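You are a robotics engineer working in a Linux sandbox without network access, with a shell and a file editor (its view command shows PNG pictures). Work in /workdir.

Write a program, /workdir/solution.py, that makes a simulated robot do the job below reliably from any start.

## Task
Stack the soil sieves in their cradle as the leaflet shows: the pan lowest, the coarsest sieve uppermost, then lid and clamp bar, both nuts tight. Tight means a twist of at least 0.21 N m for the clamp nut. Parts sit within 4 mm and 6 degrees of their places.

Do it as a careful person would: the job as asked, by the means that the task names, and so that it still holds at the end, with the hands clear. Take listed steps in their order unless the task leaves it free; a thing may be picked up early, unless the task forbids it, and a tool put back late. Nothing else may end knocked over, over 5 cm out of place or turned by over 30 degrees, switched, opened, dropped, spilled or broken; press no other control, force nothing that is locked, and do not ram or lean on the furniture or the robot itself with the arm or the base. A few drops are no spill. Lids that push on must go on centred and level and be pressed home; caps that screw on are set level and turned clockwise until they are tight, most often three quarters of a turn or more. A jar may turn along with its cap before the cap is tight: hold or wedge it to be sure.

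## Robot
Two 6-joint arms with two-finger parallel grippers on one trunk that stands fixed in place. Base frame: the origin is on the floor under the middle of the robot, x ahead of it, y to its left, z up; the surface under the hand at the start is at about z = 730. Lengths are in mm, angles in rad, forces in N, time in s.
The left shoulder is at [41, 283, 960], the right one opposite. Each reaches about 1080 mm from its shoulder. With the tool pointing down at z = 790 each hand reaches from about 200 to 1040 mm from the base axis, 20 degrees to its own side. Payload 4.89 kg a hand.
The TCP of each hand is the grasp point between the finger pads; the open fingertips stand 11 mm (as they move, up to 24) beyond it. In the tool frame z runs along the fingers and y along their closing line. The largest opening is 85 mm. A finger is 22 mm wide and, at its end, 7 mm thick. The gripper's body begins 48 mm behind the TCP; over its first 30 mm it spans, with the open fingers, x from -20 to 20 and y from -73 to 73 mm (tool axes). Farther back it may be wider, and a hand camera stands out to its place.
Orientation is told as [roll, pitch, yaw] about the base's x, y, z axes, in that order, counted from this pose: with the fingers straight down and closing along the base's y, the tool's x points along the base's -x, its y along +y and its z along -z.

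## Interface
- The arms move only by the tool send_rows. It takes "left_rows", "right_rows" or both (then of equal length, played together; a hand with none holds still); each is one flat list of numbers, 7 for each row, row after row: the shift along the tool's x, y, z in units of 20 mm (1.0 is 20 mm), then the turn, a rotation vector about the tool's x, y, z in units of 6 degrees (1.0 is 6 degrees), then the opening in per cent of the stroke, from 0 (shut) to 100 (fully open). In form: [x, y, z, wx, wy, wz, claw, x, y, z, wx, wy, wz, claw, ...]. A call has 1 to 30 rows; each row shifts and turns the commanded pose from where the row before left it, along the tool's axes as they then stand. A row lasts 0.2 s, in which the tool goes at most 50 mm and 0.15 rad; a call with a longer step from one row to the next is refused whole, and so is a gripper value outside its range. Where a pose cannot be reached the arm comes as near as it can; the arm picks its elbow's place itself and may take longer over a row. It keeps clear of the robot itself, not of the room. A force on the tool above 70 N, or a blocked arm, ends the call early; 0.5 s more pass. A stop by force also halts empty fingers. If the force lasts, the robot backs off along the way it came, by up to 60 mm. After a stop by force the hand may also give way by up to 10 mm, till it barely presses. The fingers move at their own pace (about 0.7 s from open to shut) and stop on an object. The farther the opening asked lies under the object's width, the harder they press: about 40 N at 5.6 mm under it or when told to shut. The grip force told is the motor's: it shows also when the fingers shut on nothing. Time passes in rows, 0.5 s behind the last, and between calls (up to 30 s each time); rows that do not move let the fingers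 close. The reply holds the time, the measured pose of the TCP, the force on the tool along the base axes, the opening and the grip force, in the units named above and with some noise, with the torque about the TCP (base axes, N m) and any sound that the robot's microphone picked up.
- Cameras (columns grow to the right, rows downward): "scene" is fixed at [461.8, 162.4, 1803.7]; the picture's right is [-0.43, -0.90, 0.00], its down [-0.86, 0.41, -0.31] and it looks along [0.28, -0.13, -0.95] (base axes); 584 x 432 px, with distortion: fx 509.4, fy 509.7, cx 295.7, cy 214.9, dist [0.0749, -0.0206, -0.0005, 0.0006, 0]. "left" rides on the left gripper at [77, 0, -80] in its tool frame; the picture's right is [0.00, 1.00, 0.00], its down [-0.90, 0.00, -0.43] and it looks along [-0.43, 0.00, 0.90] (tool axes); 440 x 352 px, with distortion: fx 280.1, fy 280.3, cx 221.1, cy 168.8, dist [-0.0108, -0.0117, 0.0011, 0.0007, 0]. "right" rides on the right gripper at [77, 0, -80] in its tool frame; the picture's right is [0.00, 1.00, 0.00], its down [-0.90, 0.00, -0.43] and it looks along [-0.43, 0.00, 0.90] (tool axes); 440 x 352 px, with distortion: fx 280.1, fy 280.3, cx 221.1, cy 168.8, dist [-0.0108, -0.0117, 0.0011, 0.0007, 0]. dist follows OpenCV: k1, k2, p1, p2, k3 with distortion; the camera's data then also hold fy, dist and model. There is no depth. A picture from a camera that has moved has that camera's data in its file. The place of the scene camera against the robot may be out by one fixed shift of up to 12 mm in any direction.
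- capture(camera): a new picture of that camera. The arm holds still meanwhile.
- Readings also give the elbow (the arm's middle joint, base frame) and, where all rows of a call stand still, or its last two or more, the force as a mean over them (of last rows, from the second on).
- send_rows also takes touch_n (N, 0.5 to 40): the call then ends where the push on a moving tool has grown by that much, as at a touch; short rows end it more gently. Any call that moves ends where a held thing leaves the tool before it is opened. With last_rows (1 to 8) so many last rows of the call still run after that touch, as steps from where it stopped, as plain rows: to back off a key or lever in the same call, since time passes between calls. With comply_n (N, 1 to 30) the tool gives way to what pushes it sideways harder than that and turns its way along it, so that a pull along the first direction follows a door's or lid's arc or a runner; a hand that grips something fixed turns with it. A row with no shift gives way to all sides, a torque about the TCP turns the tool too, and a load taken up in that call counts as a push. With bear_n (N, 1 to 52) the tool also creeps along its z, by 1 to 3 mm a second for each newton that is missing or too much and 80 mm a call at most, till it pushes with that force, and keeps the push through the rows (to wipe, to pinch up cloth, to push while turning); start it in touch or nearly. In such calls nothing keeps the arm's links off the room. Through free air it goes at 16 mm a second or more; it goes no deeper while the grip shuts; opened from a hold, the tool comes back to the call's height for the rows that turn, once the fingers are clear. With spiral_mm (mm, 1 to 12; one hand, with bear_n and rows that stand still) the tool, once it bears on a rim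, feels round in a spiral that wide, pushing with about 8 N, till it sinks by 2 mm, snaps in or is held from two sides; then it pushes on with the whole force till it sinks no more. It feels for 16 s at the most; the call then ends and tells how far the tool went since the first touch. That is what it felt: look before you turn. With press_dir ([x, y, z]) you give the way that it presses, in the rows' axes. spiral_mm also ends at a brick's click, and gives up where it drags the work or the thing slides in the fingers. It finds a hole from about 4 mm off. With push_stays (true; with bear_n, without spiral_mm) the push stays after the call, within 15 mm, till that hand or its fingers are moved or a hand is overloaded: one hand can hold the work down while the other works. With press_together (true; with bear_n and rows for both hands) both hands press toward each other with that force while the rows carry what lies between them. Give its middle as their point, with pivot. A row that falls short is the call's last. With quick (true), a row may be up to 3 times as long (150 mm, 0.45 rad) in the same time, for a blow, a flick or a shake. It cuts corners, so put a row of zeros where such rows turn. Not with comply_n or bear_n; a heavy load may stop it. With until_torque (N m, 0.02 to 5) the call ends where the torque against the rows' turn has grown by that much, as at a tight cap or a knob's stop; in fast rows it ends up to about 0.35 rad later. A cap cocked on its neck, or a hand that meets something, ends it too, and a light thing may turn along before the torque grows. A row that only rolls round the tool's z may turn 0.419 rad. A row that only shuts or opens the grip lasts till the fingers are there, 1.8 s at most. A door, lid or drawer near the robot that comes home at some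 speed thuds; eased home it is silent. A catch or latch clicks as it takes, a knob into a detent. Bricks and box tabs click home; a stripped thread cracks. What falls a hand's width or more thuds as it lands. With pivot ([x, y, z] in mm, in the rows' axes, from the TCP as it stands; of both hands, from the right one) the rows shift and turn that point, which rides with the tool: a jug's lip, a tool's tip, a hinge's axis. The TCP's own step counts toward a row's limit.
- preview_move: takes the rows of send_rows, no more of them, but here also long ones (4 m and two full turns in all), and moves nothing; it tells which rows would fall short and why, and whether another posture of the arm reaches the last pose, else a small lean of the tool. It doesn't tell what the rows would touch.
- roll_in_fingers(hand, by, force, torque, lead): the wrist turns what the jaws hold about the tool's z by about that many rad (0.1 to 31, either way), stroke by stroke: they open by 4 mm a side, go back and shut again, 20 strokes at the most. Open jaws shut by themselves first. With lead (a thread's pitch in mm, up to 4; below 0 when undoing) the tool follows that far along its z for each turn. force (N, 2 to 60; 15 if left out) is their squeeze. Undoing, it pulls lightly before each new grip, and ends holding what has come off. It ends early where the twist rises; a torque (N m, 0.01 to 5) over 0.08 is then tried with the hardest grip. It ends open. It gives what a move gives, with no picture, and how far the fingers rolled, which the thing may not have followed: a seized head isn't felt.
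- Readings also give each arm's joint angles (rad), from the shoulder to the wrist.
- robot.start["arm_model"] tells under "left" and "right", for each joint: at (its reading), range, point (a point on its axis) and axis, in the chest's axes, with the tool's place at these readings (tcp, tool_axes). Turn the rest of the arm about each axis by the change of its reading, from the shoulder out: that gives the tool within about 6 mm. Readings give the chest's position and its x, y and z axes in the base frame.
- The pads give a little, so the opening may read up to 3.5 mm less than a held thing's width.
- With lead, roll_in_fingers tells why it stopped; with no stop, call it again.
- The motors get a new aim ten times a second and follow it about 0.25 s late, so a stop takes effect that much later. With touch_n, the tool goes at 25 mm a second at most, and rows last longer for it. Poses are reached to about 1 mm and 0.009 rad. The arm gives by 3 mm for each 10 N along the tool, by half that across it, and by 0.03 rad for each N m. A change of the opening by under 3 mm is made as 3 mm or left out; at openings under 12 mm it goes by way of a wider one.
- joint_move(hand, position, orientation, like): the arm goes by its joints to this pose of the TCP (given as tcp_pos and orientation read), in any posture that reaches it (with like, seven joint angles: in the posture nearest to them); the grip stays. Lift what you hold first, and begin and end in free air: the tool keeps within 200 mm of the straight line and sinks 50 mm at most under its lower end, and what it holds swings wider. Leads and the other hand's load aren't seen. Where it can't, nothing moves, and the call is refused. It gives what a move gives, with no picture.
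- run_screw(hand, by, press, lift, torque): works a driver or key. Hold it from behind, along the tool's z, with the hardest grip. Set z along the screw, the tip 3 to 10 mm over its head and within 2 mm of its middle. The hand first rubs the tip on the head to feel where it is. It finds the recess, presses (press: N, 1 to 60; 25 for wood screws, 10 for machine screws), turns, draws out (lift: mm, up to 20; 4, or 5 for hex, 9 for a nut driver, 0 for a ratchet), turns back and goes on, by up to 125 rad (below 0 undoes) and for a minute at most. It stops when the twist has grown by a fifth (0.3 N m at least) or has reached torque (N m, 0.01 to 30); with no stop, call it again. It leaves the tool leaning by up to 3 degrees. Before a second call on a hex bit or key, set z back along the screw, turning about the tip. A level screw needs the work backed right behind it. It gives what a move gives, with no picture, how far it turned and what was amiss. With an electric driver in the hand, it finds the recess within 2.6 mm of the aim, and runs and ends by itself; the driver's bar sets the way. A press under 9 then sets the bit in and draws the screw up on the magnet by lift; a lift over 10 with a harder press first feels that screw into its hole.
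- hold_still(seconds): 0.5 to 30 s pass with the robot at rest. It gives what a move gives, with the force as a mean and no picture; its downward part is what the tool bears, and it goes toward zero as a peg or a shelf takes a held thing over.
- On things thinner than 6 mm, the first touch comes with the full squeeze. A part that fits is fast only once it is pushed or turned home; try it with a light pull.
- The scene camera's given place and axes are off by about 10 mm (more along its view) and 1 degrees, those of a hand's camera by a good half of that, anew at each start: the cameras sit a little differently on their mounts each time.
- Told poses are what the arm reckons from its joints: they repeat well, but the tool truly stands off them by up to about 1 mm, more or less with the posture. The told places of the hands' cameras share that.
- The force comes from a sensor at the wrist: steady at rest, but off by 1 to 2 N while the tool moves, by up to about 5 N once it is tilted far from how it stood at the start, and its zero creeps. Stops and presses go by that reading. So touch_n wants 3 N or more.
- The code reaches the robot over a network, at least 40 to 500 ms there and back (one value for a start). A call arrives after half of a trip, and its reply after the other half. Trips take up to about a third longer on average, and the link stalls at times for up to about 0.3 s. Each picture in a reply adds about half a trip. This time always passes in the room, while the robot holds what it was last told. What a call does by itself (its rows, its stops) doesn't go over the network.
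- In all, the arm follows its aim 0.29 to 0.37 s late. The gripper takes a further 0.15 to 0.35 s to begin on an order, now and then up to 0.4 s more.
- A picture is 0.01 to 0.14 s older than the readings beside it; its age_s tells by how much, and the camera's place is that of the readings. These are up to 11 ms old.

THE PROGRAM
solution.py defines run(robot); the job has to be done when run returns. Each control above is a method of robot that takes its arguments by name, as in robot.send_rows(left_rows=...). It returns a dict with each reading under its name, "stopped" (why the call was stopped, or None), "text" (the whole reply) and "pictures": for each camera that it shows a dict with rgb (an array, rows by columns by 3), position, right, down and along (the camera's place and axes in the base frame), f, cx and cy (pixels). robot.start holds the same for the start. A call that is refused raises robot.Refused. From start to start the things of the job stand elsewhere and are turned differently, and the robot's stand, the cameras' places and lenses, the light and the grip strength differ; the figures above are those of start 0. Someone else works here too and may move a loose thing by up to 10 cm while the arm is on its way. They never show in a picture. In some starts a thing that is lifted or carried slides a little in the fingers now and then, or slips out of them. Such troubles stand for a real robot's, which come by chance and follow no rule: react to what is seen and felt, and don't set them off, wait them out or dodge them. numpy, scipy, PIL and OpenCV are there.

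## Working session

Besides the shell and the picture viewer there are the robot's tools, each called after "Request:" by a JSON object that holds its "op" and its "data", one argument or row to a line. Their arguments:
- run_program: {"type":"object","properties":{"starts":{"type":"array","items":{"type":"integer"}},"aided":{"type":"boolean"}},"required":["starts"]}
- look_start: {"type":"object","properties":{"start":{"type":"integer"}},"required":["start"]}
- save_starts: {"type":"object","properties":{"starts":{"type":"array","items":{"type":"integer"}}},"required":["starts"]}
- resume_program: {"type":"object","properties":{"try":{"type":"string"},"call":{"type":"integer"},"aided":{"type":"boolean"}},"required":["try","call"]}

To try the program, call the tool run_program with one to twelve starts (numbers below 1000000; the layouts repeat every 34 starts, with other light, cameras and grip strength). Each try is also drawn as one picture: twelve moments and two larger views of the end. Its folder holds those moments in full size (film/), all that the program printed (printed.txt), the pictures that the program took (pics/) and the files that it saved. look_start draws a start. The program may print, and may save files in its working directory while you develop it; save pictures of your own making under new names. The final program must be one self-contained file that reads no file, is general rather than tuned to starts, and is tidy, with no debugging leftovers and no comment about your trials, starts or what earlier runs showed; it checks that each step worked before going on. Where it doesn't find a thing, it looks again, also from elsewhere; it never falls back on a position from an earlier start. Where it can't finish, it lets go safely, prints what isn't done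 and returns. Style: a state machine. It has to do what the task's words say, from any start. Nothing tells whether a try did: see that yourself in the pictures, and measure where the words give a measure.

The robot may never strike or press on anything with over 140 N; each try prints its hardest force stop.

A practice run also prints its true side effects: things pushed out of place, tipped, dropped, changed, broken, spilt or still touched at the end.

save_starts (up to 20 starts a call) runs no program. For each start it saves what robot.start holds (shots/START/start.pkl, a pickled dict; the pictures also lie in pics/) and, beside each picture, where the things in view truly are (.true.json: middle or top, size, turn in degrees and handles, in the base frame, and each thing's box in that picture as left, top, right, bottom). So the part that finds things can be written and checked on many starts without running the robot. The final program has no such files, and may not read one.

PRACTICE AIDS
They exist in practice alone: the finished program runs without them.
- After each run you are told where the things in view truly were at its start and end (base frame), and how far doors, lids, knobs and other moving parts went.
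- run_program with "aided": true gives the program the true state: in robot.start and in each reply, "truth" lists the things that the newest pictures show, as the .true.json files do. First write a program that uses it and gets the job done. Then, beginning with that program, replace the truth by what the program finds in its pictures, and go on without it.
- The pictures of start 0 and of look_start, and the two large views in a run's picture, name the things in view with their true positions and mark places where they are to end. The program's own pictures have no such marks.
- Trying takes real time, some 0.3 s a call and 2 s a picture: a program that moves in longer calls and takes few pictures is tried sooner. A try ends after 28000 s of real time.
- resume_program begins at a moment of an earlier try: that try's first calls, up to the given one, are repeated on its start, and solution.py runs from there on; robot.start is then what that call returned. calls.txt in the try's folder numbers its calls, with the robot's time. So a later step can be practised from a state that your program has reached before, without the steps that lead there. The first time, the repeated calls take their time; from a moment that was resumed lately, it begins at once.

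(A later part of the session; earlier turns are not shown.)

```bash
cd /workdir && ls -la . src tmp runs && cat src/10_geometry.py src/20_shapes.py
```

```text
.:
total 64
drwxr-xr-x  8 agent agent  4096 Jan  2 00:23 .
drwxr-xr-x 22 root  root   4096 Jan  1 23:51 ..
drwxr-xr-x  2 agent agent  4096 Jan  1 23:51 pics
drwxr-xr-x  8 agent agent  4096 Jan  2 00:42 runs
drwxr-xr-x 26 agent agent  4096 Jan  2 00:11 shots
-rw-r--r--  1 agent agent 29463 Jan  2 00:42 solution.py
drwxr-xr-x  2 agent agent  4096 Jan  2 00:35 src
drwxr-xr-x  3 agent agent  4096 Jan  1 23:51 start0
drwxr-xr-x  2 agent agent  4096 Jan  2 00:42 tmp

runs:
total 32
drwxr-xr-x 8 agent agent 4096 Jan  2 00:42 .
drwxr-xr-x 8 agent agent 4096 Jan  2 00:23 ..
drwxr-xr-x 4 agent agent 4096 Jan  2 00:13 003_start0
drwxr-xr-x 4 agent agent 4096 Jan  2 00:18 004_start0
drwxr-xr-x 4 agent agent 4096 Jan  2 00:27 005_start0
drwxr-xr-x 4 agent agent 4096 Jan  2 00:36 006_start0
drwxr-xr-x 4 agent agent 4096 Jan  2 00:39 007_start14
drwxr-xr-x 4 agent agent 4096 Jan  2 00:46 008_start0

src:
total 40
drwxr-xr-x 2 agent agent 4096 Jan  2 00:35 .
drwxr-xr-x 8 agent agent 4096 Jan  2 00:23 ..
-rw-r--r-- 1 agent agent 2476 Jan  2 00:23 10_geometry.py
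-rw-r--r-- 1 agent agent 8036 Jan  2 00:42 20_shapes.py
-rw-r--r-- 1 agent agent 8982 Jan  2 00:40 30_vision.py
-rw-r--r-- 1 agent agent 5082 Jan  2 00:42 50_arm.py

tmp:
total 6484
drwxr-xr-x 2 agent agent    4096 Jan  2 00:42 .
drwxr-xr-x 8 agent agent    4096 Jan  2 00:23 ..
-rw-r--r-- 1 agent agent 1740369 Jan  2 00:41 a.png
-rw-r--r-- 1 agent agent 2444811 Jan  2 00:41 b.png
-rw-r--r-- 1 agent agent    1607 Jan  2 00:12 base.py
-rw-r--r-- 1 agent agent 2380282 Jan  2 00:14 c.png
-rw-r--r-- 1 agent agent     769 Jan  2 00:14 caps.py
-rw-r--r-- 1 agent agent     757 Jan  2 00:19 crop.py
-rw-r--r-- 1 agent agent    5250 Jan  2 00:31 dev.py
-rw-r--r-- 1 agent agent    1242 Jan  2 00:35 e1.py
-rw-r--r-- 1 agent agent     875 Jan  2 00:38 e2.py
-rw-r--r-- 1 agent agent    2689 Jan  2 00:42 e3.py
-rw-r--r-- 1 agent agent    2198 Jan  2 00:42 exp_head.py
-rw-r--r-- 1 agent agent    2083 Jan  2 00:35 lay.py
-rwxr-xr-x 1 agent agent     169 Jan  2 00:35 mk.sh
-rw-r--r-- 1 agent agent     565 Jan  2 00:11 mont.py
-rw-r--r-- 1 agent agent     457 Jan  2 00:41 mounts0.pkl
-rw-r--r-- 1 agent agent    1472 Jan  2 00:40 t1.py
-rw-r--r-- 1 agent agent    3374 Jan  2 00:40 t2.py
"""Stack the soil sieves in their cradle and clamp them down.

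The job is run by a state machine (class Job).  Things are found in the hand
cameras' pictures and measured by fitting their outlines; every grip and every
set-down is checked by feel and by eye before the next step begins.
Lengths are in mm, angles in rad, forces in N; poses are 4 x 4 matrices.
"""
from dataclasses import dataclass, field
from enum import Enum, auto

import cv2
import numpy as np
from scipy.spatial.transform import Rotation

# ---------------------------------------------------------------- geometry

UP = np.array([0.0, 0.0, 1.0])
FINGERS_DOWN = np.diag([-1.0, 1.0, -1.0])


def unit(v):
    return v / np.maximum(np.linalg.norm(v, axis=-1, keepdims=True), 1e-12)


def turn(vector):
    return Rotation.from_rotvec(vector).as_matrix()


def turn_between(a, b):
    """Rotation vector that takes the axes a to the axes b, in their common frame."""
    return Rotation.from_matrix(b[:3, :3] @ a[:3, :3].T).as_rotvec()


def frame(position=(0, 0, 0), axes=np.eye(3)):
    pose = np.eye(4)
    pose[:3, :3] = axes
    pose[:3, 3] = position
    return pose


def inverse(pose):
    return frame(-pose[:3, :3].T @ pose[:3, 3], pose[:3, :3].T)


def apply(pose, points):
    return np.asarray(points, float) @ pose[:3, :3].T + pose[:3, 3]


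def moved(pose, shift=(0, 0, 0), rotation=(0, 0, 0)):
    """The pose shifted and turned about its own origin, along the base axes."""
    return frame(pose[:3, 3] + shift, turn(rotation) @ pose[:3, :3])


def lean(axis):
    """The shortest turn that takes the vertical to this axis."""
    side = np.cross(UP, axis)
    return turn(unit(side) * np.arctan2(np.linalg.norm(side), axis[2]))


def tilt_of(pose):
    return float(np.arccos(np.clip(pose[2, 2], -1, 1)))


def yaw_of(pose):
    level = lean(pose[:3, 2]).T @ pose[:3, :3]
    return float(np.arctan2(level[1, 0], level[0, 0]))


def wrap(angle, period=2 * np.pi):
    return (angle + period / 2) % period - period / 2


def compass(angle):
    return np.stack([np.cos(angle), np.sin(angle), np.zeros_like(angle, float)], -1)


def apart(a, b):
    """Level distance between two poses."""
    return float(np.linalg.norm(a[:2, 3] - b[:2, 3]))


def tool_pose(position, yaw, axis=UP):
    """Tool pose with the fingers pointing against the axis."""
    return frame(position, lean(axis) @ turn(UP * yaw) @ FINGERS_DOWN)


def tool_yaw(pose):
    return yaw_of(pose @ frame(axes=FINGERS_DOWN))


# ------------------------------------------------------------------ shapes

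# What a surface looks like; the first four in order of their lightness.
PIT, DARK, DIM, PALE, PAINT, MESH, SCREEN, NOTHING = range(8)


@dataclass
class Prism:
    """An upright solid: round (radius) or oblong (half), with round holes (x, y, r)."""
    stuff: int
    low: float
    high: float
    radius: float = 0.0
    half: tuple = ()
    at: tuple = (0.0, 0.0)
    holes: tuple = ()

    def entry(self, eye, rays):
        """How far each ray goes till it enters the solid."""
        def slab(k, a, b):
            step = np.where(np.abs(rays[:, k]) < 1e-9, 1e-9, rays[:, k])
            first, second = (a - eye[k]) / step, (b - eye[k]) / step
            return np.minimum(first, second), np.maximum(first, second)

        def disc(x, y, radius):
            offset = eye[:2] - (x, y)
            a = np.maximum(rays[:, 0] ** 2 + rays[:, 1] ** 2, 1e-12)
            b = rays[:, :2] @ offset
            square = b * b - a * (offset @ offset - radius ** 2)
            root = np.sqrt(np.maximum(square, 0))
            return np.where(square > 0, (-b - root) / a, np.inf), (-b + root) / a

        spans = [slab(2, self.low, self.high)]
        if self.half:
            spans += [slab(k, self.at[k] - self.half[k], self.at[k] + self.half[k]) for k in (0, 1)]
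        else:
            spans.append(disc(*self.at, self.radius))
        near = np.maximum(np.max([s[0] for s in spans], axis=0), 0)
        far = np.min([s[1] for s in spans], axis=0)
        for hole in self.holes:
            enter, leave = disc(*hole)
            near = np.where((near > enter) & (near < leave), leave, near)
        return np.where(near < far, near, np.inf)

    def distance(self, points):
        """Distance of points from the solid, holes not counted; below zero inside."""
        level = points[:, :2] - self.at
        if self.half:
            outside = np.abs(level) - self.half
        else:
            outside = np.linalg.norm(level, axis=1, keepdims=True) - self.radius
        height = np.maximum(self.low - points[:, 2], points[:, 2] - self.high)
        outside = np.column_stack([outside, height])
        return np.linalg.norm(np.maximum(outside, 0), axis=1) + np.minimum(outside.max(axis=1), 0)


class Shape:
    """Solids, and sample points on the edges that a picture may show of them."""

    def __init__(self, solids, circles=(), lines=(), walls=()):
        self.solids = solids
        self.walls = walls
        points, tangents, groups = [], [], []
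        for x, y, radius, z in circles:
            angles = np.linspace(0, 2 * np.pi, int(20 + 1.6 * radius), endpoint=False)
            points.append((x, y, z) + radius * compass(angles))
            tangents.append(compass(angles + np.pi / 2))
        for a, b in lines:
            a, b = np.array(a, float), np.array(b, float)
            count = int(3 + np.linalg.norm(b - a) / 5)
            points.append(a + np.linspace(0.06, 0.94, count)[:, None] * (b - a))
            tangents.append(np.tile(unit(b - a), (count, 1)))
        self.points = np.vstack(points or [np.empty((0, 3))])
        self.tangents = np.vstack(tangents or [np.empty((0, 3))])
        self.groups = np.concatenate([np.full(len(p), k) for k, p in enumerate(points)] or [[]]) #DEV
        self.ngroups = len(points) #DEV

    def edges(self, eye):
        """Edge points and their tangents, with the round walls' outlines as seen from the eye."""
        points, tangents = [self.points], [self.tangents]
        groups = [self.groups] #DEV
        for x, y, radius, low, high in self.walls:
            offset = eye[:2] - (x, y)
            spread = np.arccos(min(radius / max(np.linalg.norm(offset), 1e-9), 1))
            heights = np.linspace(low, high, int(2 + (high - low) / 6))
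            for side in (-spread, spread):
                foot = (x, y, 0) + radius * compass(np.arctan2(offset[1], offset[0]) + side)
                points.append(foot + heights[:, None] * UP)
                tangents.append(np.tile(UP, (len(heights), 1)))
                groups.append(np.full(len(heights), self.ngroups + (len(groups) - 1) // 2)) #DEV
        self.last_groups = np.concatenate(groups) #DEV
        return np.vstack(points), np.vstack(tangents)


@dataclass
class Body:
    """A shape at a pose; paint is the direction of its colour among the chroma axes."""
    shape: Shape
    pose: np.ndarray
    paint: np.ndarray = None
    match: float = 0.0

    def at(self, pose):
        return Body(self.shape, pose, self.paint, self.match)

    def distance(self, points):
        local = apply(inverse(self.pose), points)
        return np.min([solid.distance(local) for solid in self.shape.solids], axis=0)


def first_hit(bodies, eye, rays):
    """Distance and stuff of what each ray meets first."""
    depth = np.full(len(rays), np.inf)
    stuff = np.full(len(rays), NOTHING)
    for body in bodies:
        local_eye, local_rays = apply(inverse(body.pose), eye), rays @ body.pose[:3, :3]
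        for solid in body.shape.solids:
            entry = solid.entry(local_eye, local_rays)
            stuff[entry < depth] = solid.stuff
            depth = np.minimum(depth, entry)
    return depth, stuff


def oblong(half_x, half_y, z):
    corners = [(sx * half_x, sy * half_y, z) for sx, sy in ((1, 1), (-1, 1), (-1, -1), (1, -1))]
    return list(zip(corners, corners[1:] + corners[:1]))


def fingers_shape(opening):
    """The fingers and their links in the tool frame, a little oversize."""
    tip = finger_reach(opening)
    solids = []
    for side in (-1, 1):
        solids.append(Prism(SCREEN, tip - 40, tip + 1, half=(12.5, 5.5), at=(0, side * (opening / 2 + 4))))
        solids.append(Prism(SCREEN, tip - 40, tip - 8, half=(11, 5), at=(0, side * (opening / 2 + 11))))
        solids.append(Prism(SCREEN, tip - 80, tip - 32, half=(21, 22), at=(0, side * (opening / 2 + 13))))
    return Shape(solids)


def finger_reach(opening):
    """How far the fingertips stand beyond the TCP; they swing on links of 57 mm."""
    return float(np.sqrt(57.2 ** 2 - (opening / 2 - 5) ** 2) - 32.2)


POST_X, POST_RADIUS, POST_TOP, PLATE_TOP = 66.0, 4.0, 195.0, 12.0
POSTS = ((-POST_X, 0.0), (POST_X, 0.0))
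SKIRT, PITCH = 6.0, 22.0
BAR_HOLES = ((-POST_X, 0, 5.0), (0, 0, 10.6), (POST_X, 0, 5.0))

CRADLE = Shape(
    [Prism(PALE, 2, PLATE_TOP, half=(85, 55)), Prism(DARK, PLATE_TOP, 17.7, 45.9, holes=((0, 0, 41),))]
    + [Prism(PALE, PLATE_TOP, POST_TOP, POST_RADIUS, at=at) for at in POSTS],
    circles=[(0, 0, 45.9, 17.7), (0, 0, 45.9, PLATE_TOP), (0, 0, 40.4, 17.7), (0, 0, 41.7, PLATE_TOP)]
    + [(*at, 2.9, POST_TOP) for at in POSTS],
    lines=oblong(84.1, 53.8, PLATE_TOP),
    walls=[(*at, 3.85, 20, 190) for at in POSTS])
PAN = Shape(
    [Prism(PALE, 0, 22, 40, holes=((0, 0, 37),)), Prism(PALE, 0, 3.5, 38)],
    circles=[(0, 0, 40, 21.9), (0, 0, 40, 0), (0, 0, 37.1, 21.1), (0, 0, 37.1, 3.5)],
    walls=[(0, 0, 40, 2, 20)])
SIEVE = Shape(
    [Prism(PAINT, SKIRT, 28, 39.8, holes=((0, 0, 37),)), Prism(PAINT, 2, 7, 36.5, holes=((0, 0, 33.7),)),
     Prism(PAINT, SKIRT, 7, 38, holes=((0, 0, 33.7),)), Prism(MESH, 2, 2.4, 34), Prism(PAINT, 0, 2, 34.7)],
    circles=[(0, 0, 39.8, 27.9), (0, 0, 39.8, SKIRT), (0, 0, 37, 27), (0, 0, 33.7, 2.4), (0, 0, 34.7, 0)],
    walls=[(0, 0, 39.9, 8, 26)])
LID = Shape(
    [Prism(PALE, SKIRT, 11, 39.7), Prism(PALE, 0, SKIRT, 35), Prism(PALE, 11, 27, 9), Prism(PALE, 27, 29, 7)],
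    circles=[(0, 0, 39.7, 10.9), (0, 0, 39.7, SKIRT), (0, 0, 9, 11), (0, 0, 9, 27), (0, 0, 7, 29)],
    walls=[(0, 0, 9, 13, 26)])
BAR = Shape(
    [Prism(PALE, 0, 12, half=(82, 17), holes=BAR_HOLES)],
    circles=[(*hole, 12) for hole in BAR_HOLES],
    lines=oblong(82.1, 17.1, 12) + oblong(82, 17, 0))
NUT = Shape(
    [Prism(DARK, 5.8, 15.9, 15), Prism(DIM, 15.9, 16, 15), Prism(PIT, 16, 16.1, 4.6), Prism(DARK, 0, 5.8, 9)],
    circles=[(0, 0, 14.7, 15.9), (0, 0, 15.1, 5.8), (0, 0, 4.6, 15.4), (0, 0, 9, 0)],
    walls=[(0, 0, 15.1, 8, 14), (0, 0, 9, 1, 5)])
```

```bash
cd /workdir && cat src/30_vision.py src/50_arm.py
```

```text
# --------------------------------------------------------------- pictures

CHROMA = np.array([[0.707, -0.707, 0.0], [0.408, 0.408, -0.816]])


class View:
    """A hand camera's picture.  The mount is that camera's correction, shared by its views."""

    def __init__(self, picture, mount, tool, opening):
        axes = np.column_stack([picture[k] for k in ("right", "down", "along")])
        self.told = frame(picture["position"], Rotation.from_matrix(axes).as_matrix())
        self.mount = mount
        self.sway = np.eye(4)
        self.tool = tool
        self.screens = [Body(fingers_shape(opening), tool)]
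        self.focal = np.array([picture["f"], picture.get("fy", picture["f"])], float)
        self.middle = np.array([picture["cx"], picture["cy"]], float)
        self.dist = np.array(picture.get("dist", np.zeros(5)), float)
        rgb = np.asarray(picture["rgb"], np.float32)
        self.size = np.array(rgb.shape[1::-1])
        self.rgb = cv2.GaussianBlur(rgb * (120 / max(np.percentile(rgb, 70), 20)), (0, 0), 0.6)

    @property
    def camera(self):
        return self.told @ self.sway @ self.mount

    @property
    def eye(self):
        return self.camera[:3, 3]

    def project(self, points):
        local = apply(inverse(self.camera), points)
        depth = np.maximum(local[..., 2], 1e-3)
        x, y = np.clip(local[..., 0] / depth, -1.5, 1.5), np.clip(local[..., 1] / depth, -1.5, 1.5)
        k1, k2, p1, p2, k3 = self.dist
        r2 = x * x + y * y
        radial = 1 + r2 * (k1 + r2 * (k2 + r2 * k3))
        u = x * radial + 2 * p1 * x * y + p2 * (r2 + 2 * x * x)
        v = y * radial + p1 * (r2 + 2 * y * y) + 2 * p2 * x * y
        return np.stack([u, v], -1) * self.focal + self.middle

    def shows(self, pixels, margin=4):
        return np.all((pixels > margin) & (pixels < self.size - 1 - margin), axis=-1)

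    def sample(self, pixels, image=None):
        """Colours at a two-dimensional array of pixels."""
        pixels = pixels.astype(np.float32)
        return cv2.remap(self.rgb if image is None else image, pixels[..., 0], pixels[..., 1],
                         cv2.INTER_LINEAR, borderMode=cv2.BORDER_REPLICATE)


class Outline:
    """The edges of a body that a view should show, and the picture's edges near them."""

    STEP = 0.5

    def __init__(self, view, body, others, reach):
        eye = view.eye
        points, tangents = body.shape.edges(apply(inverse(body.pose), eye))
        world = apply(body.pose, points)
        tangents = tangents @ body.pose[:3, :3].T
        distance = np.linalg.norm(world - eye, axis=1)
        rays = (world - eye) / distance[:, None]
        across = unit(np.cross(tangents, rays))
        pixel = (distance / view.focal[0])[:, None]
        pixels = view.project(world)
        along = unit(view.project(world + tangents * pixel) - pixels)
        normals = along[:, ::-1] * (1, -1)
        scale = np.sum((view.project(world + across * pixel) - pixels) * normals, axis=1)
        normals *= np.sign(scale)[:, None]

        casts = unit(np.vstack([world + k * across * np.maximum(1.3 * pixel, 0.8) for k in (-1, 0, 1)]) - eye)
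        depth, stuff = (a.reshape(3, -1) for a in first_hit([body], eye, casts))
        cover, behind = (a.reshape(3, -1) for a in first_hit([*others, *view.screens], eye, casts))
        stuff = np.where(cover < depth, behind, stuff)
        seen = view.shows(pixels) & (depth[1] > distance - 2.5) & np.all(cover > distance - 1, axis=0)
        seen &= np.all(stuff != SCREEN, axis=0) & (np.abs(np.sum(tangents * rays, axis=1)) < 0.97)
        seen &= (stuff[0] != stuff[2]) | (stuff[0] == PALE)

        self.groups = body.shape.last_groups[seen] #DEV
        self.view, self.count, self.whole = view, int(seen.sum()), len(seen)
        self.points, self.across, self.pixels = points[seen], across[seen], pixels[seen]
        self.normals, self.scale = normals[seen], np.abs(scale[seen]) / pixel[seen, 0]
        self.offsets = np.arange(-reach, reach + 0.01, self.STEP)
        self.strength = np.zeros((self.count, len(self.offsets)))
        if self.count:
            self.strength = self.contrast(along[seen], stuff[0, seen], stuff[2, seen], body.paint)

    def contrast(self, along, before, after, paint):
        """Edge strength across each edge point, counting only steps of the right kind."""
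        steps = np.arange(-2, len(self.offsets) + 2) * self.STEP + self.offsets[0]
        line = self.pixels[:, None] + steps[None, :, None] * self.normals[:, None]
        colours = sum(self.view.sample(line + k * along[:, None]) for k in (-1.2, 0, 1.2)) / 3
        change = (colours[:, 4:] + colours[:, 3:-1] - colours[:, 1:-3] - colours[:, :-4]) / 2
        strength = np.linalg.norm(change, axis=2) / (colours.mean(axis=(1, 2))[:, None] + 30)
        lighter = np.minimum(after, PALE) - np.minimum(before, PALE)
        strength[lighter[:, None] * change.sum(axis=2) < 0] = 0
        if paint is not None:
            richer = (after == PAINT).astype(int) - (before == PAINT)
            tint = (colours @ (paint @ CHROMA)) / (colours.mean(axis=2) + 15)
            gain = richer[:, None] * (tint[:, 4:] - tint[:, :-4])
            strength *= np.where(richer[:, None] != 0, np.clip(gain / 0.015, 0, 1), 1)
        return strength

    def matches(self, spread):
        """For each point the offset (pixels) of the likeliest edge, and how plain that edge is."""
        left, mid, right = self.strength[:, :-2], self.strength[:, 1:-1], self.strength[:, 2:]
        liking = np.sqrt(mid) * (mid >= left) * (mid > right)
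        liking = liking * np.exp(-0.5 * (self.offsets[1:-1] / spread) ** 2)
        rows, best = np.arange(self.count), liking.argmax(axis=1)
        a, b, c = left[rows, best], mid[rows, best], right[rows, best]
        fine = np.clip(0.5 * (a - c) / np.minimum(a - 2 * b + c, -1e-9), -0.5, 0.5)
        plain = np.clip((b - 0.025) / 0.09, 0, 1) * (liking[rows, best] > 0)
        return self.offsets[1:-1][best] + fine * self.STEP, plain

    def agreement(self):
        offsets, plain = self.matches(1.5)
        return float(np.sum(plain * np.exp(-0.5 * (offsets / 0.9) ** 2)))


def rate(body, views, others=()):
    """The share of the body's visible edges that the pictures bear out."""
    outlines = [Outline(view, body, others, 3) for view in views]
    return sum(o.agreement() for o in outlines) / max(sum(o.count for o in outlines), 30 * len(views))


def fit(body, views, freedom, others=(), reaches=(6, 4, 3, 2, 2), calibrate=False):
    """The body moved so that its edges lie on those in the pictures.

    freedom holds the expected errors of its place (3) and turn (3) along the base axes.  With
    calibrate, the camera's mount is fitted too, and so is a slight sway of each view.
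    """
    start, pose = body.pose, body.pose
    spreads = np.array(freedom, float)
    if calibrate:
        spreads = np.r_[spreads, MOUNT_ERROR, np.tile(SWAY_ERROR, len(views))]
    for reach in reaches:
        rows, misses, weights = [], [], []
        for k, view in enumerate(views):
            outline = Outline(view, body.at(pose), others, reach + 1)
            offsets, plain = outline.matches(reach * 0.7)
            world, across = apply(pose, outline.points), outline.across
            row = np.zeros((outline.count, len(spreads)))
            row[:, :6] = np.hstack([across, np.cross(world - pose[:3, 3], across)])
            if calibrate:
                axes = view.camera[:3, :3]
                row[:, 6:12] = -np.hstack([across @ axes, np.cross(world - view.eye, across) @ axes])
                row[:, 12 + 6 * k:18 + 6 * k] = row[:, 6:12]
            rows.append(row * outline.scale[:, None])
            misses.append(offsets)
            weights.append(plain)
        rows, misses, weights = np.vstack(rows), np.concatenate(misses), np.concatenate(weights)
        drift = [pose[:3, 3] - start[:3, 3], turn_between(start, pose)]
        if calibrate:
            for error in [views[0].mount] + [view.sway for view in views]:
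                drift += [error[:3, 3], turn_between(np.eye(4), error)]
        step = np.zeros(len(spreads))
        for width in np.geomspace(reach * 0.7, 0.5, 5):
            trust = weights / (1 + ((misses - rows @ step) / width) ** 2) ** 2
            step = np.linalg.solve(rows.T @ (rows * trust[:, None]) + np.diag(spreads ** -2),
                                   rows.T @ (misses * trust) - np.concatenate(drift) / spreads ** 2)
        pose = moved(pose, step[:3], step[3:6])
        if calibrate:
            changes = [frame(s[:3], turn(s[3:])) for s in step[6:].reshape(-1, 6)]
            views[0].mount[:] = views[0].mount @ changes[0]
            for view, change in zip(views, changes[1:]):
                view.sway = view.sway @ change
    body = body.at(pose)
    body.match = rate(body, views, others)
    return body


MOUNT_ERROR = (5, 5, 5, 0.012, 0.012, 0.012)
SWAY_ERROR = (0.15, 0.15, 0.15, 0.0004, 0.0004, 0.0004)


# -------------------------------------------------------------------- arms

STROKE = 85.0


class Arm:
    """One arm: its readings, its reach, and moves between poses in the base frame."""

    def __init__(self, robot, side):
        self.robot, self.side = robot, side
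        self.mount = np.eye(4)
        self.claw = 100.0
        self.read(robot.start)
        self.aim = self.pose
        self.measure(robot.start)

    def measure(self, start):
        """Take the lengths of the links from the arm's model."""
        model = start["arm_model"][self.side]
        chest = frame(start["chest position"], np.array(start["chest axes"]).T)
        base, _, _, elbow, wrist, _, flange = apply(chest, model["point"])
        hinge = np.array(model["axis"][1])
        along = np.array(model["tool_axes"][2])
        tcp = apply(chest, model["tcp"])
        centre = flange + along * ((apply(chest, model["point"][5]) - flange) @ along)
        upper = elbow - base
        self.base = base
        self.hand_length = float(np.linalg.norm(centre - tcp))
        self.offset = float((centre - base) @ hinge)
        self.link = float((centre - wrist) @ unit(np.cross(along, hinge)))
        self.full_stretch = float(np.linalg.norm(upper - hinge * (upper @ hinge)) + np.linalg.norm(wrist - elbow))

    def read(self, reply):
        get = lambda name: np.array(reply[f"{self.side}_{name}"], float)
        self.pose = frame(get("tcp_pos"), Rotation.from_euler("xyz", get("orientation")).as_matrix() @ FINGERS_DOWN)
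        self.force, self.moment = get("ft_force"), get("moment")
        self.opening = float(get("grip_width"))
        self.squeeze = float(get("grasp_force"))
        self.reply = reply

    def heading(self, pose):
        """Compass direction in which the arm stretches to this pose."""
        centre = pose[:3, 3] - pose[:3, 2] * self.hand_length - self.base
        return float(np.arctan2(centre[1], centre[0]) - np.arcsin(self.offset / max(np.hypot(*centre[:2]), 200)))

    def slack(self, pose):
        """How much farther than this pose the arm could stretch."""
        hinge = compass(np.array(self.heading(pose) + np.pi / 2))
        wrist = (pose[:3, 3] - pose[:3, 2] * self.hand_length - hinge * self.offset
                 - self.link * unit(np.cross(pose[:3, 2], hinge)))
        return self.full_stretch - float(np.linalg.norm(wrist - self.base))

    def twist(self, pose):
        """The wrist's turn at this pose, zero with the camera toward the shoulder."""
        return wrap(tool_yaw(pose) - self.heading(pose))

    def path(self, start, goal, pace, turn_pace=0.13):
        """Poses on the straight way to the goal; the wrist never turns through its stop."""
        yaws = [self.heading(p) + self.twist(p) for p in (start, goal)]
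        count = int(np.ceil(max(np.linalg.norm(goal[:3, 3] - start[:3, 3]) / pace,
                                np.hypot(np.linalg.norm(goal[:3, 2] - start[:3, 2]), yaws[1] - yaws[0]) / turn_pace,
                                1e-3)))
        return [tool_pose(start[:3, 3] * (1 - s) + goal[:3, 3] * s, yaws[0] * (1 - s) + yaws[1] * s,
                          -unit(start[:3, 2] * (1 - s) + goal[:3, 2] * s))
                for s in np.arange(1, count + 1) / count]

    def play(self, poses, **options):
        """Send the rows that lead through the poses.  True where the call ran to its end."""
        first, rows = self.aim, []
        for before, after in zip([first] + poses, poses):
            step = inverse(before) @ after
            rows += [*step[:3, 3] / 20, *turn_between(np.eye(4), step) / np.radians(6), self.claw]
        self.read(self.robot.send_rows(**{f"{self.side}_rows": [float(v) for v in rows]}, **options))
        self.aim = poses[-1]
        if "is now the measured one" in self.reply["text"]:
            self.aim = self.pose
        elif self.reply["stopped"]:
            self.aim = self.nearest_on([first] + poses)
        return self.aim is poses[-1]

    def nearest_on(self, poses):
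        """Where on these rows the tool has come to stand."""
        fine = [p for a, b in zip(poses, poses[1:]) for p in [a] + self.path(a, b, 0.2, 0.002)]
        return min(fine, key=lambda p: np.linalg.norm(p[:3, 3] - self.pose[:3, 3])
                   + 50 * np.linalg.norm(p[:3, :3] - self.pose[:3, :3]))

    def go(self, *goals, pace=45.0, **options):
        """Move through the goals in straight lines.  True where the last one was reached."""
        poses = [self.aim]
        for goal in goals:
            poses += self.path(poses[-1], goal, pace)
        return all(self.play(poses[k:k + 30], **options) for k in range(1, len(poses), 30))

    def grip(self, opening):
        self.claw = float(np.clip(100 * opening / STROKE, 0, 100))
        self.play([self.aim])
        return self.opening

    def rest(self, seconds=0.5):
        self.read(self.robot.hold_still(seconds=seconds))

    def look(self):
        picture = self.robot.capture(camera=self.side)["pictures"][self.side]
        return View(picture, self.mount, self.pose, self.opening)
```

```bash
cd /workdir && cat tmp/dev.py tmp/exp_head.py tmp/mk.sh tmp/e3.py tmp/lay.py tmp/caps.py
```

```text
import pickle,glob,sys,json
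for f in sorted(glob.glob('/workdir/src/[0-7]*.py')): exec(compile(open(f).read(),f,'exec'),globals())
np.set_printoptions(precision=3,suppress=True,linewidth=160)
CAM_IN_TOOL=None
def loadpic(f):
    r=pickle.load(open(f,'rb')); (c,p),=r['pictures'].items(); return c,p,r
def told_mount(start,h):
    p=start[h] if h in start else start['pictures'][h]
    cam=frame(p['position'],Rotation.from_matrix(np.column_stack([p[k] for k in('right','down','along')])).as_matrix())
    tool=frame(start[h+'_tcp_pos'],Rotation.from_euler('xyz',start[h+'_orientation']).as_matrix()@FINGERS_DOWN)
    return inverse(tool)@cam
def oldview(f,mounts,start,opening=85):
    c,p,r=loadpic(f)
    v=View(p,mounts[c],np.eye(4),opening)
    v.tool=v.told@inverse(told_mount(start,c)); v.screens=[Body(fingers_shape(opening),v.tool)]
    return v
def draw(view,bodies,sc=3,others=(),crop=True,gam=0.7,pad=20,size=None):
    img=np.clip(view.rgb/255,0,1)**gam*255
    img=cv2.resize(img.astype(np.uint8)[:,:,::-1],None,fx=sc,fy=sc,interpolation=cv2.INTER_CUBIC).copy()
    P=[]
    for b in bodies:
        o=Outline(view,b,others,3)
        if not o.count: continue
        off,pl=o.matches(1.5); P.append(o.pixels)
        for q,n,d,w in zip(o.pixels,o.normals,off,pl):
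            a=((q+.5)*sc-.5); 
            good=w>0.3 and abs(d)<1
            cv2.circle(img,tuple(np.round(a*16).astype(int)),20,(0,255,0) if good else (0,0,255),-1,cv2.LINE_AA,4)
    if crop and P:
        P=np.vstack(P); lo=np.maximum(P.min(0)-pad,0).astype(int)*sc; hi=(P.max(0)+pad).astype(int)*sc
        img=img[lo[1]:hi[1],lo[0]:hi[0]]
    img=cv2.rotate(img,cv2.ROTATE_180)
    if size: 
        k=size/max(img.shape[:2]); img=cv2.resize(img,None,fx=k,fy=k,interpolation=cv2.INTER_AREA if k<1 else cv2.INTER_CUBIC)
    return img
def label(img,t):
    img=img.copy()
    for k,l in enumerate(str(t).split('\n')): cv2.putText(img,l,(3,13+14*k),0,0.45,(0,0,0),3);cv2.putText(img,l,(3,13+14*k),0,0.45,(0,255,255),1)
    return img
def sheet(ims,out='/workdir/tmp/a.png',cols=3):
    h=max(i.shape[0] for i in ims); w=max(i.shape[1] for i in ims)
    M=np.zeros((-(-len(ims)//cols)*h,cols*w,3),np.uint8)
    for k,i in enumerate(ims): M[k//cols*h:k//cols*h+i.shape[0],k%cols*w:k%cols*w+i.shape[1]]=i
    cv2.imwrite(out,M)
def show(p): return '%s tilt %.1f yaw %.1f'%(np.round(p[:3,3],2),np.degrees(tilt_of(p)),np.degrees(yaw_of(p)))
def shape_fit(make,params,sig,sets,reaches=(3,2,2),verbose=True,mounts=None):
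    """sets: list of [pose, views, freedom, paint]; fits params and poses (and mounts) jointly"""
    names=list(sig); params=dict(params); p0=dict(params); starts=[s[0].copy() for s in sets]
    V=[v for s in sets for v in s[1]]; M=list(mounts or [])
    for reach in reaches:
        rows=[];mis=[];wts=[];a0=len(names)+6*len(sets);a1=a0+6*len(M);n=a1+6*len(V)
        sh=make(**params); alts=[make(**{**params,k:params[k]+1e-4}) for k in names]; vi=-1
        for j,(pose,views,fr,paint) in enumerate(sets):
            for v in views:
                vi+=1
                o=Outline(v,Body(sh,pose,paint),(),reach+1)
                if not o.count: continue
                off,pl=o.matches(reach*.7)
                e=apply(inverse(pose),v.eye); P,_=sh.edges(e)
                idx=[np.argmin(np.abs(P-q).sum(1)) for q in o.points]
                r=np.zeros((o.count,n))
                for k,a in enumerate(alts):
                    Q=a.edges(e)[0]
                    if Q.shape==P.shape: r[:,k]=np.sum(((Q-P)[idx]/1e-4)@pose[:3,:3].T*o.across,1)
                w=apply(pose,o.points)
                r[:,len(names)+6*j:len(names)+6*j+6]=np.hstack([o.across,np.cross(w-pose[:3,3],o.across)])
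                ax=v.camera[:3,:3]; cj=-np.hstack([o.across@ax,np.cross(w-v.eye,o.across)@ax])
                for k,m in enumerate(M):
                    if m is v.mount: r[:,a0+6*k:a0+6*k+6]=cj
                r[:,a1+6*vi:a1+6*vi+6]=cj
                rows.append(r*o.scale[:,None]);mis.append(off);wts.append(pl)
        A=np.vstack(rows);m=np.concatenate(mis);w=np.concatenate(wts)
        sp=np.r_[[sig[k] for k in names],np.concatenate([s[2] for s in sets]),np.tile(MOUNT_ERROR,len(M)),np.tile(SWAY_ERROR,len(V))]
        dr=np.r_[[params[k]-p0[k] for k in names],np.concatenate([np.r_[s[0][:3,3]-a[:3,3],turn_between(a,s[0])] for s,a in zip(sets,starts)]+[np.r_[e[:3,3],turn_between(np.eye(4),e)] for e in M+[v.sway for v in V]])]
        st=np.zeros(n)
        for width in np.geomspace(reach*.7,.6,5):
            t=w/(1+((m-A@st)/width)**2)**2
            H=A.T@(A*t[:,None])+np.diag(sp**-2.)
            st=np.linalg.solve(H,A.T@(m*t)-dr/sp**2)
        for k,nm in enumerate(names): params[nm]+=st[k]
        for j,s in enumerate(sets): d=st[len(names)+6*j:][:6]; s[0]=moved(s[0],d[:3],d[3:])
        for e,d in zip(M+[v.sway for v in V],st[a0:].reshape(-1,6)): e[:]=e@frame(d[:3],turn(d[3:]))
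    sd=np.sqrt(np.diag(np.linalg.inv(H)))
    if verbose:
        print(', '.join('%s=%.2f(%.2f)'%(k,params[k],sd[i]) for i,k in enumerate(names)))
        for s in sets: print('   ',show(s[0]),'match %.2f'%rate(Body(make(**params),s[0],s[3]),s[1]))
        for e in M: print('    mount',e[:3,3],turn_between(np.eye(4),e)*1000)
    return params

import pickle
np.set_printoptions(precision=2,suppress=True,linewidth=160)
def st(a,msg=''):
    print('%-14s %s t=%.1f pos %s aimerr %s rot %s F %s M %s w %.1f g %.1f stop %s'%(msg,a.side[0],a.reply['clock'],a.pose[:3,3],a.pose[:3,3]-a.aim[:3,3],turn_between(a.aim,a.pose)*1000,a.force,a.moment,a.opening,a.squeeze,a.reply['stopped']))
def extra(a):
    print('    |',' | '.join(l for l in a.reply['text'].split('\n') if not l.startswith(('left_','right_','chest','clock'))))
NCAP=[0]
def snap(a,name):
    r=a.robot.capture(camera=a.side); NCAP[0]+=1; r['tool']=a.pose; r['opening']=a.opening
    pickle.dump(r,open('cap_%03d_%s.pkl'%(NCAP[0],name),'wb'))
def tr(a,*names):
    for t in a.robot.capture(camera='scene')['truth']:
        if any(n in t['name'] for n in names): print('    truth',t['name'],t['centre'],t['yaw'],t['tilt'],t['foot_top_z'])
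def P(x,y,z,yaw=0,axis=UP): return tool_pose(np.array([x,y,z],float),yaw,unit(np.array(axis,float)))
def paint_of(v,pose):
    px=v.project(apply(pose,38.5*compass(np.linspace(0,6.28,40))+UP*27.5))
    c=np.median(v.sample(px[None])[0],0); return unit(CHROMA@c)
def show(p): return '%s tilt %.1f yaw %.1f'%(np.round(p[:3,3],2),np.degrees(tilt_of(p)),np.degrees(yaw_of(p)))
def arms0(robot):
    L,R=Arm(robot,'left'),Arm(robot,'right')
    R.mount[:]=frame([-3.487,-3.573,-2.688],turn(np.array([4.809,-1.673,-1.728])/1000))
    L.mount[:]=frame([2.381,-0.366,-9.48],turn(np.array([-2.81,3.212,3.354])/1000))
    for a in (L,R): a.claw=a.opening/85*100 if a.opening>84 or a.squeeze<5 else 0
    return L,R
def measure(a,shape,pose,h,tilted=False,yaws=(0,1.0)):
    c=apply(pose,UP*h); vs=[]
    for y in yaws:
        a.go(tool_pose(c+UP*65+compass(np.array(y))*0,y)); vs.append(a.look())
    pt=paint_of(vs[0],pose) if shape is SIEVE else None
    best=None
    for t in ([0] if not tilted else np.arange(6)*1.047):
        p=frame(c,turn(compass(np.array(t*1.))*np.radians(tilted))@pose[:3,:3])@frame(-UP*h)
        b=fit(Body(shape,p,pt),vs,(5,5,5,.2,.2,1e-4 if shape is not BAR else .05),reaches=(12,8,6,4,3,2,2))
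        if best is None or b.match>best.match: best=b
    print('measured',show(best.pose),'%.2f'%best.match)
    return best
#!/bin/bash
cd /workdir; cat src/10*.py src/20*.py src/30*.py src/50*.py tmp/exp_head.py $1 > solution.py; python3 -c "import ast;ast.parse(open('solution.py').read())"
def run(robot):
    L,R=arms0(robot)
    T={t['name'].replace(' soil sieve',''):t for t in robot.start['truth']}
    CR={L:np.array([776.27,-43.09,730]),R:np.array([776.25,-42.46,730])}; cy=np.radians(-81.4)
    park={L:P(560,380,1000),R:P(560,-400,1000)}
    L.go(park[L]);R.go(park[R])
    seq=[('sieve pan',L,PAN,11,12,(0,0)),('yellow',R,SIEVE,14,28,(0,0)),('blue',L,SIEVE,14,50,(1,0)),('red',R,SIEVE,14,72,(0,0)),('green',L,SIEVE,14,94,(0,1.5)),('orange',R,SIEVE,14,116,(2,0)),('purple',L,SIEVE,14,138,(0,0)),('sieve lid',R,LID,14.5,160,(0,0)),('clamp bar',L,BAR,6,171,(0,0))]
    for name,a,shape,h,z,off in seq:
        t=T[name]; print('=====',name)
        pose=frame(np.array(t['centre'])-UP*h,turn(UP*np.radians(t['yaw'])) if shape is BAR else np.eye(3))
        a.go(P(*t['centre'][:2],900))
        b=measure(a,shape,pose,h,t['tilt'],(0,1.0 if a is R else -1.0))
        tip={PAN:9,SIEVE:10,LID:14,BAR:1}[shape]; w={PAN:80,SIEVE:80,LID:18,BAR:34}[shape]
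        op=min(85,w+20); a.grip(op)
        yaw=0 if shape is not BAR else np.radians(t['yaw'])
        g=tool_pose(apply(b.pose,UP*(tip+finger_reach(w))),yaw if shape is not BAR else yaw_of(b.pose),b.pose[:3,2])
        a.go(g@frame((0,0,-35))); 
        a.go(g,pace=5,touch_n=4); st(a,'down'); snap(a,name[-4:]+'_at')
        a.grip(0); st(a,'shut'); extra(a)
        held=inverse(a.pose)@b.pose
        a.go(moved(a.aim,UP*40),pace=10); a.rest(); st(a,'lifted')
        v=a.look(); v.screens=[Body(fingers_shape(a.opening),a.pose)]; snap(a,name[-4:]+'_held')
        hb=fit(b.at(a.pose@held),[v],(2,2,2,.05,.05,1e-4 if shape is not BAR else .02))
        h2=inverse(a.pose)@hb.pose
        F=frame(axes=FINGERS_DOWN)
        print('held',show(F@held),'->',show(F@h2),'%.2f'%hb.match)
        ty=cy+np.pi/4 if shape is not BAR else cy
        seat=CR[a]+UP*z+np.r_[off,0]
        g=tool_pose(np.zeros(3),ty); g[:3,3]=seat-g[:3,:3]@np.array([h2[0,3],h2[1,3],held[2,3]])
        hi=g.copy(); hi[2,3]=max(975,g[2,3]+50)
        up=a.aim.copy(); up[2,3]=hi[2,3]
        a.go(up,hi,pace=30); st(a,'over'); snap(a,name[-4:]+'_over')
        a.go(moved(g,UP*(14 if shape is not BAR else 34)),pace=25); st(a,'above'); snap(a,name[-4:]+'_above')
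        a.go(moved(g,-UP*3),pace=2,touch_n=4); st(a,'touch'); print('   over seat',a.pose[:3,3]-g[:3,3]); extra(a)
        a.rest(); st(a,'rest')
        a.play([a.aim]*8,bear_n=8); st(a,'bear');  print('   over seat',a.pose[:3,3]-g[:3,3]); extra(a)
        snap(a,name[-4:]+'_set')
        a.grip(op); st(a,'open')
        up=a.aim.copy(); up[2,3]=hi[2,3]
        a.go(up,pace=25); st(a,'up'); snap(a,name[-4:]+'_after'); tr(a,name,'cradle')
        a.grip(85)
        a.go(park[a])
import json,numpy as np,pickle,cv2
def things(s):
    T={}
    for c in ['scene','left','right']:
        for t in json.load(open(f'/workdir/shots/{s}/pics/000_{c}.true.json'))['things']: T[(t['name'],tuple(t['centre']))]=t
    return list(T.values())
def stretch(p,side):
    w=np.array([p[0]-60,p[1]-420*side]); r=np.sqrt(w@w-134**2)
    return np.hypot(r-100,p[2]+242-960)
if __name__=='__main__':
  ims=[]
  for s in range(24):
    T=things(s); c=[t for t in T if t['name']=='sieve cradle'][0]
    a=np.radians(c['yaw']); P=[np.array(c['centre'][:2])+k*66*np.array([np.cos(a),np.sin(a)]) for k in(-1,1)]
    far=[(t['name'],round(min(stretch([*t['centre'][:2],770],k) for k in(1,-1)))) for t in T if 'board' not in t['name'] and 'cradle' not in t['name'] and 'leaf' not in t['name']]
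    st=pickle.load(open(f'shots/{s}/start.pkl','rb'))
    print(s,c['centre'][:2],c['yaw'],'L/R',[round(stretch([*c['centre'][:2],965],k)) for k in(1,-1)],'posts',[round(min(stretch([*p,945],k) for k in(1,-1))) for p in P],[f for f in far if f[1]>790],[(t['centre'],t['size'],t['yaw']) for t in T if 'leaf' in t['name']],st['left_tcp_pos'],st['right_tcp_pos'])
    im=np.full((270,480,3),255,np.uint8); f=lambda x,y:(int(240-y*.4),int(270-(x-550)*.4))
    for t in sorted(T,key=lambda t:-t['size'][0]):
        col=dict(yellow=(0,200,220),blue=(255,0,0),red=(0,0,255),green=(0,160,0),orange=(0,128,255),purple=(160,0,160)).get(t['name'].split()[0],(90,90,90))
        x,y=t['centre'][:2]; a=np.radians(t['yaw']); u=np.array([np.cos(a),np.sin(a)]); v=u[::-1]*(-1,1)
        if t['size'][0]==t['size'][1]: cv2.circle(im,f(x,y),int(t['size'][0]*.2),col,1,cv2.LINE_AA)
        else:
            sx,sy=t['size'][:2]
            if 'board' in t['name']: sx,sy=sy,sx
            cv2.polylines(im,[np.array([f(*(np.array([x,y])+i*u*sx/2+j*v*sy/2)) for i,j in((1,1),(1,-1),(-1,-1),(-1,1))])],True,col,1,cv2.LINE_AA)
    cv2.putText(im,str(s),(5,20),0,.6,(0,0,0)); cv2.circle(im,f(770,0),2,(0,0,255),-1); ims.append(im)
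  cv2.imwrite('tmp/a.png',np.vstack([np.hstack(ims[i:i+4]) for i in range(0,24,4)]))
import sys,glob,pickle,cv2,numpy as np
# caps.py out cols scale rot files...
out,cols,sc,rot=sys.argv[1],int(sys.argv[2]),float(sys.argv[3]),int(sys.argv[4])
ims=[]
for f in sys.argv[5:]:
    r=pickle.load(open(f,'rb'))
    p=list(r['pictures'].values())[0] if 'pictures' in r else r
    i=np.ascontiguousarray(p['rgb'][:,:,::-1])
    if rot: i=cv2.rotate(i,cv2.ROTATE_180)
    i=cv2.resize(i,None,fx=sc,fy=sc,interpolation=cv2.INTER_CUBIC)
    cv2.putText(i,f.split('/')[-1][:-4],(4,14),0,0.5,(0,255,255),1)
    ims.append(i)
h=max(i.shape[0] for i in ims); w=max(i.shape[1] for i in ims)
rows=(len(ims)+cols-1)//cols
M=np.zeros((rows*h,cols*w,3),np.uint8)
for k,i in enumerate(ims): M[k//cols*h:k//cols*h+i.shape[0],k%cols*w:k%cols*w+i.shape[1]]=i
cv2.imwrite(out,M)
```

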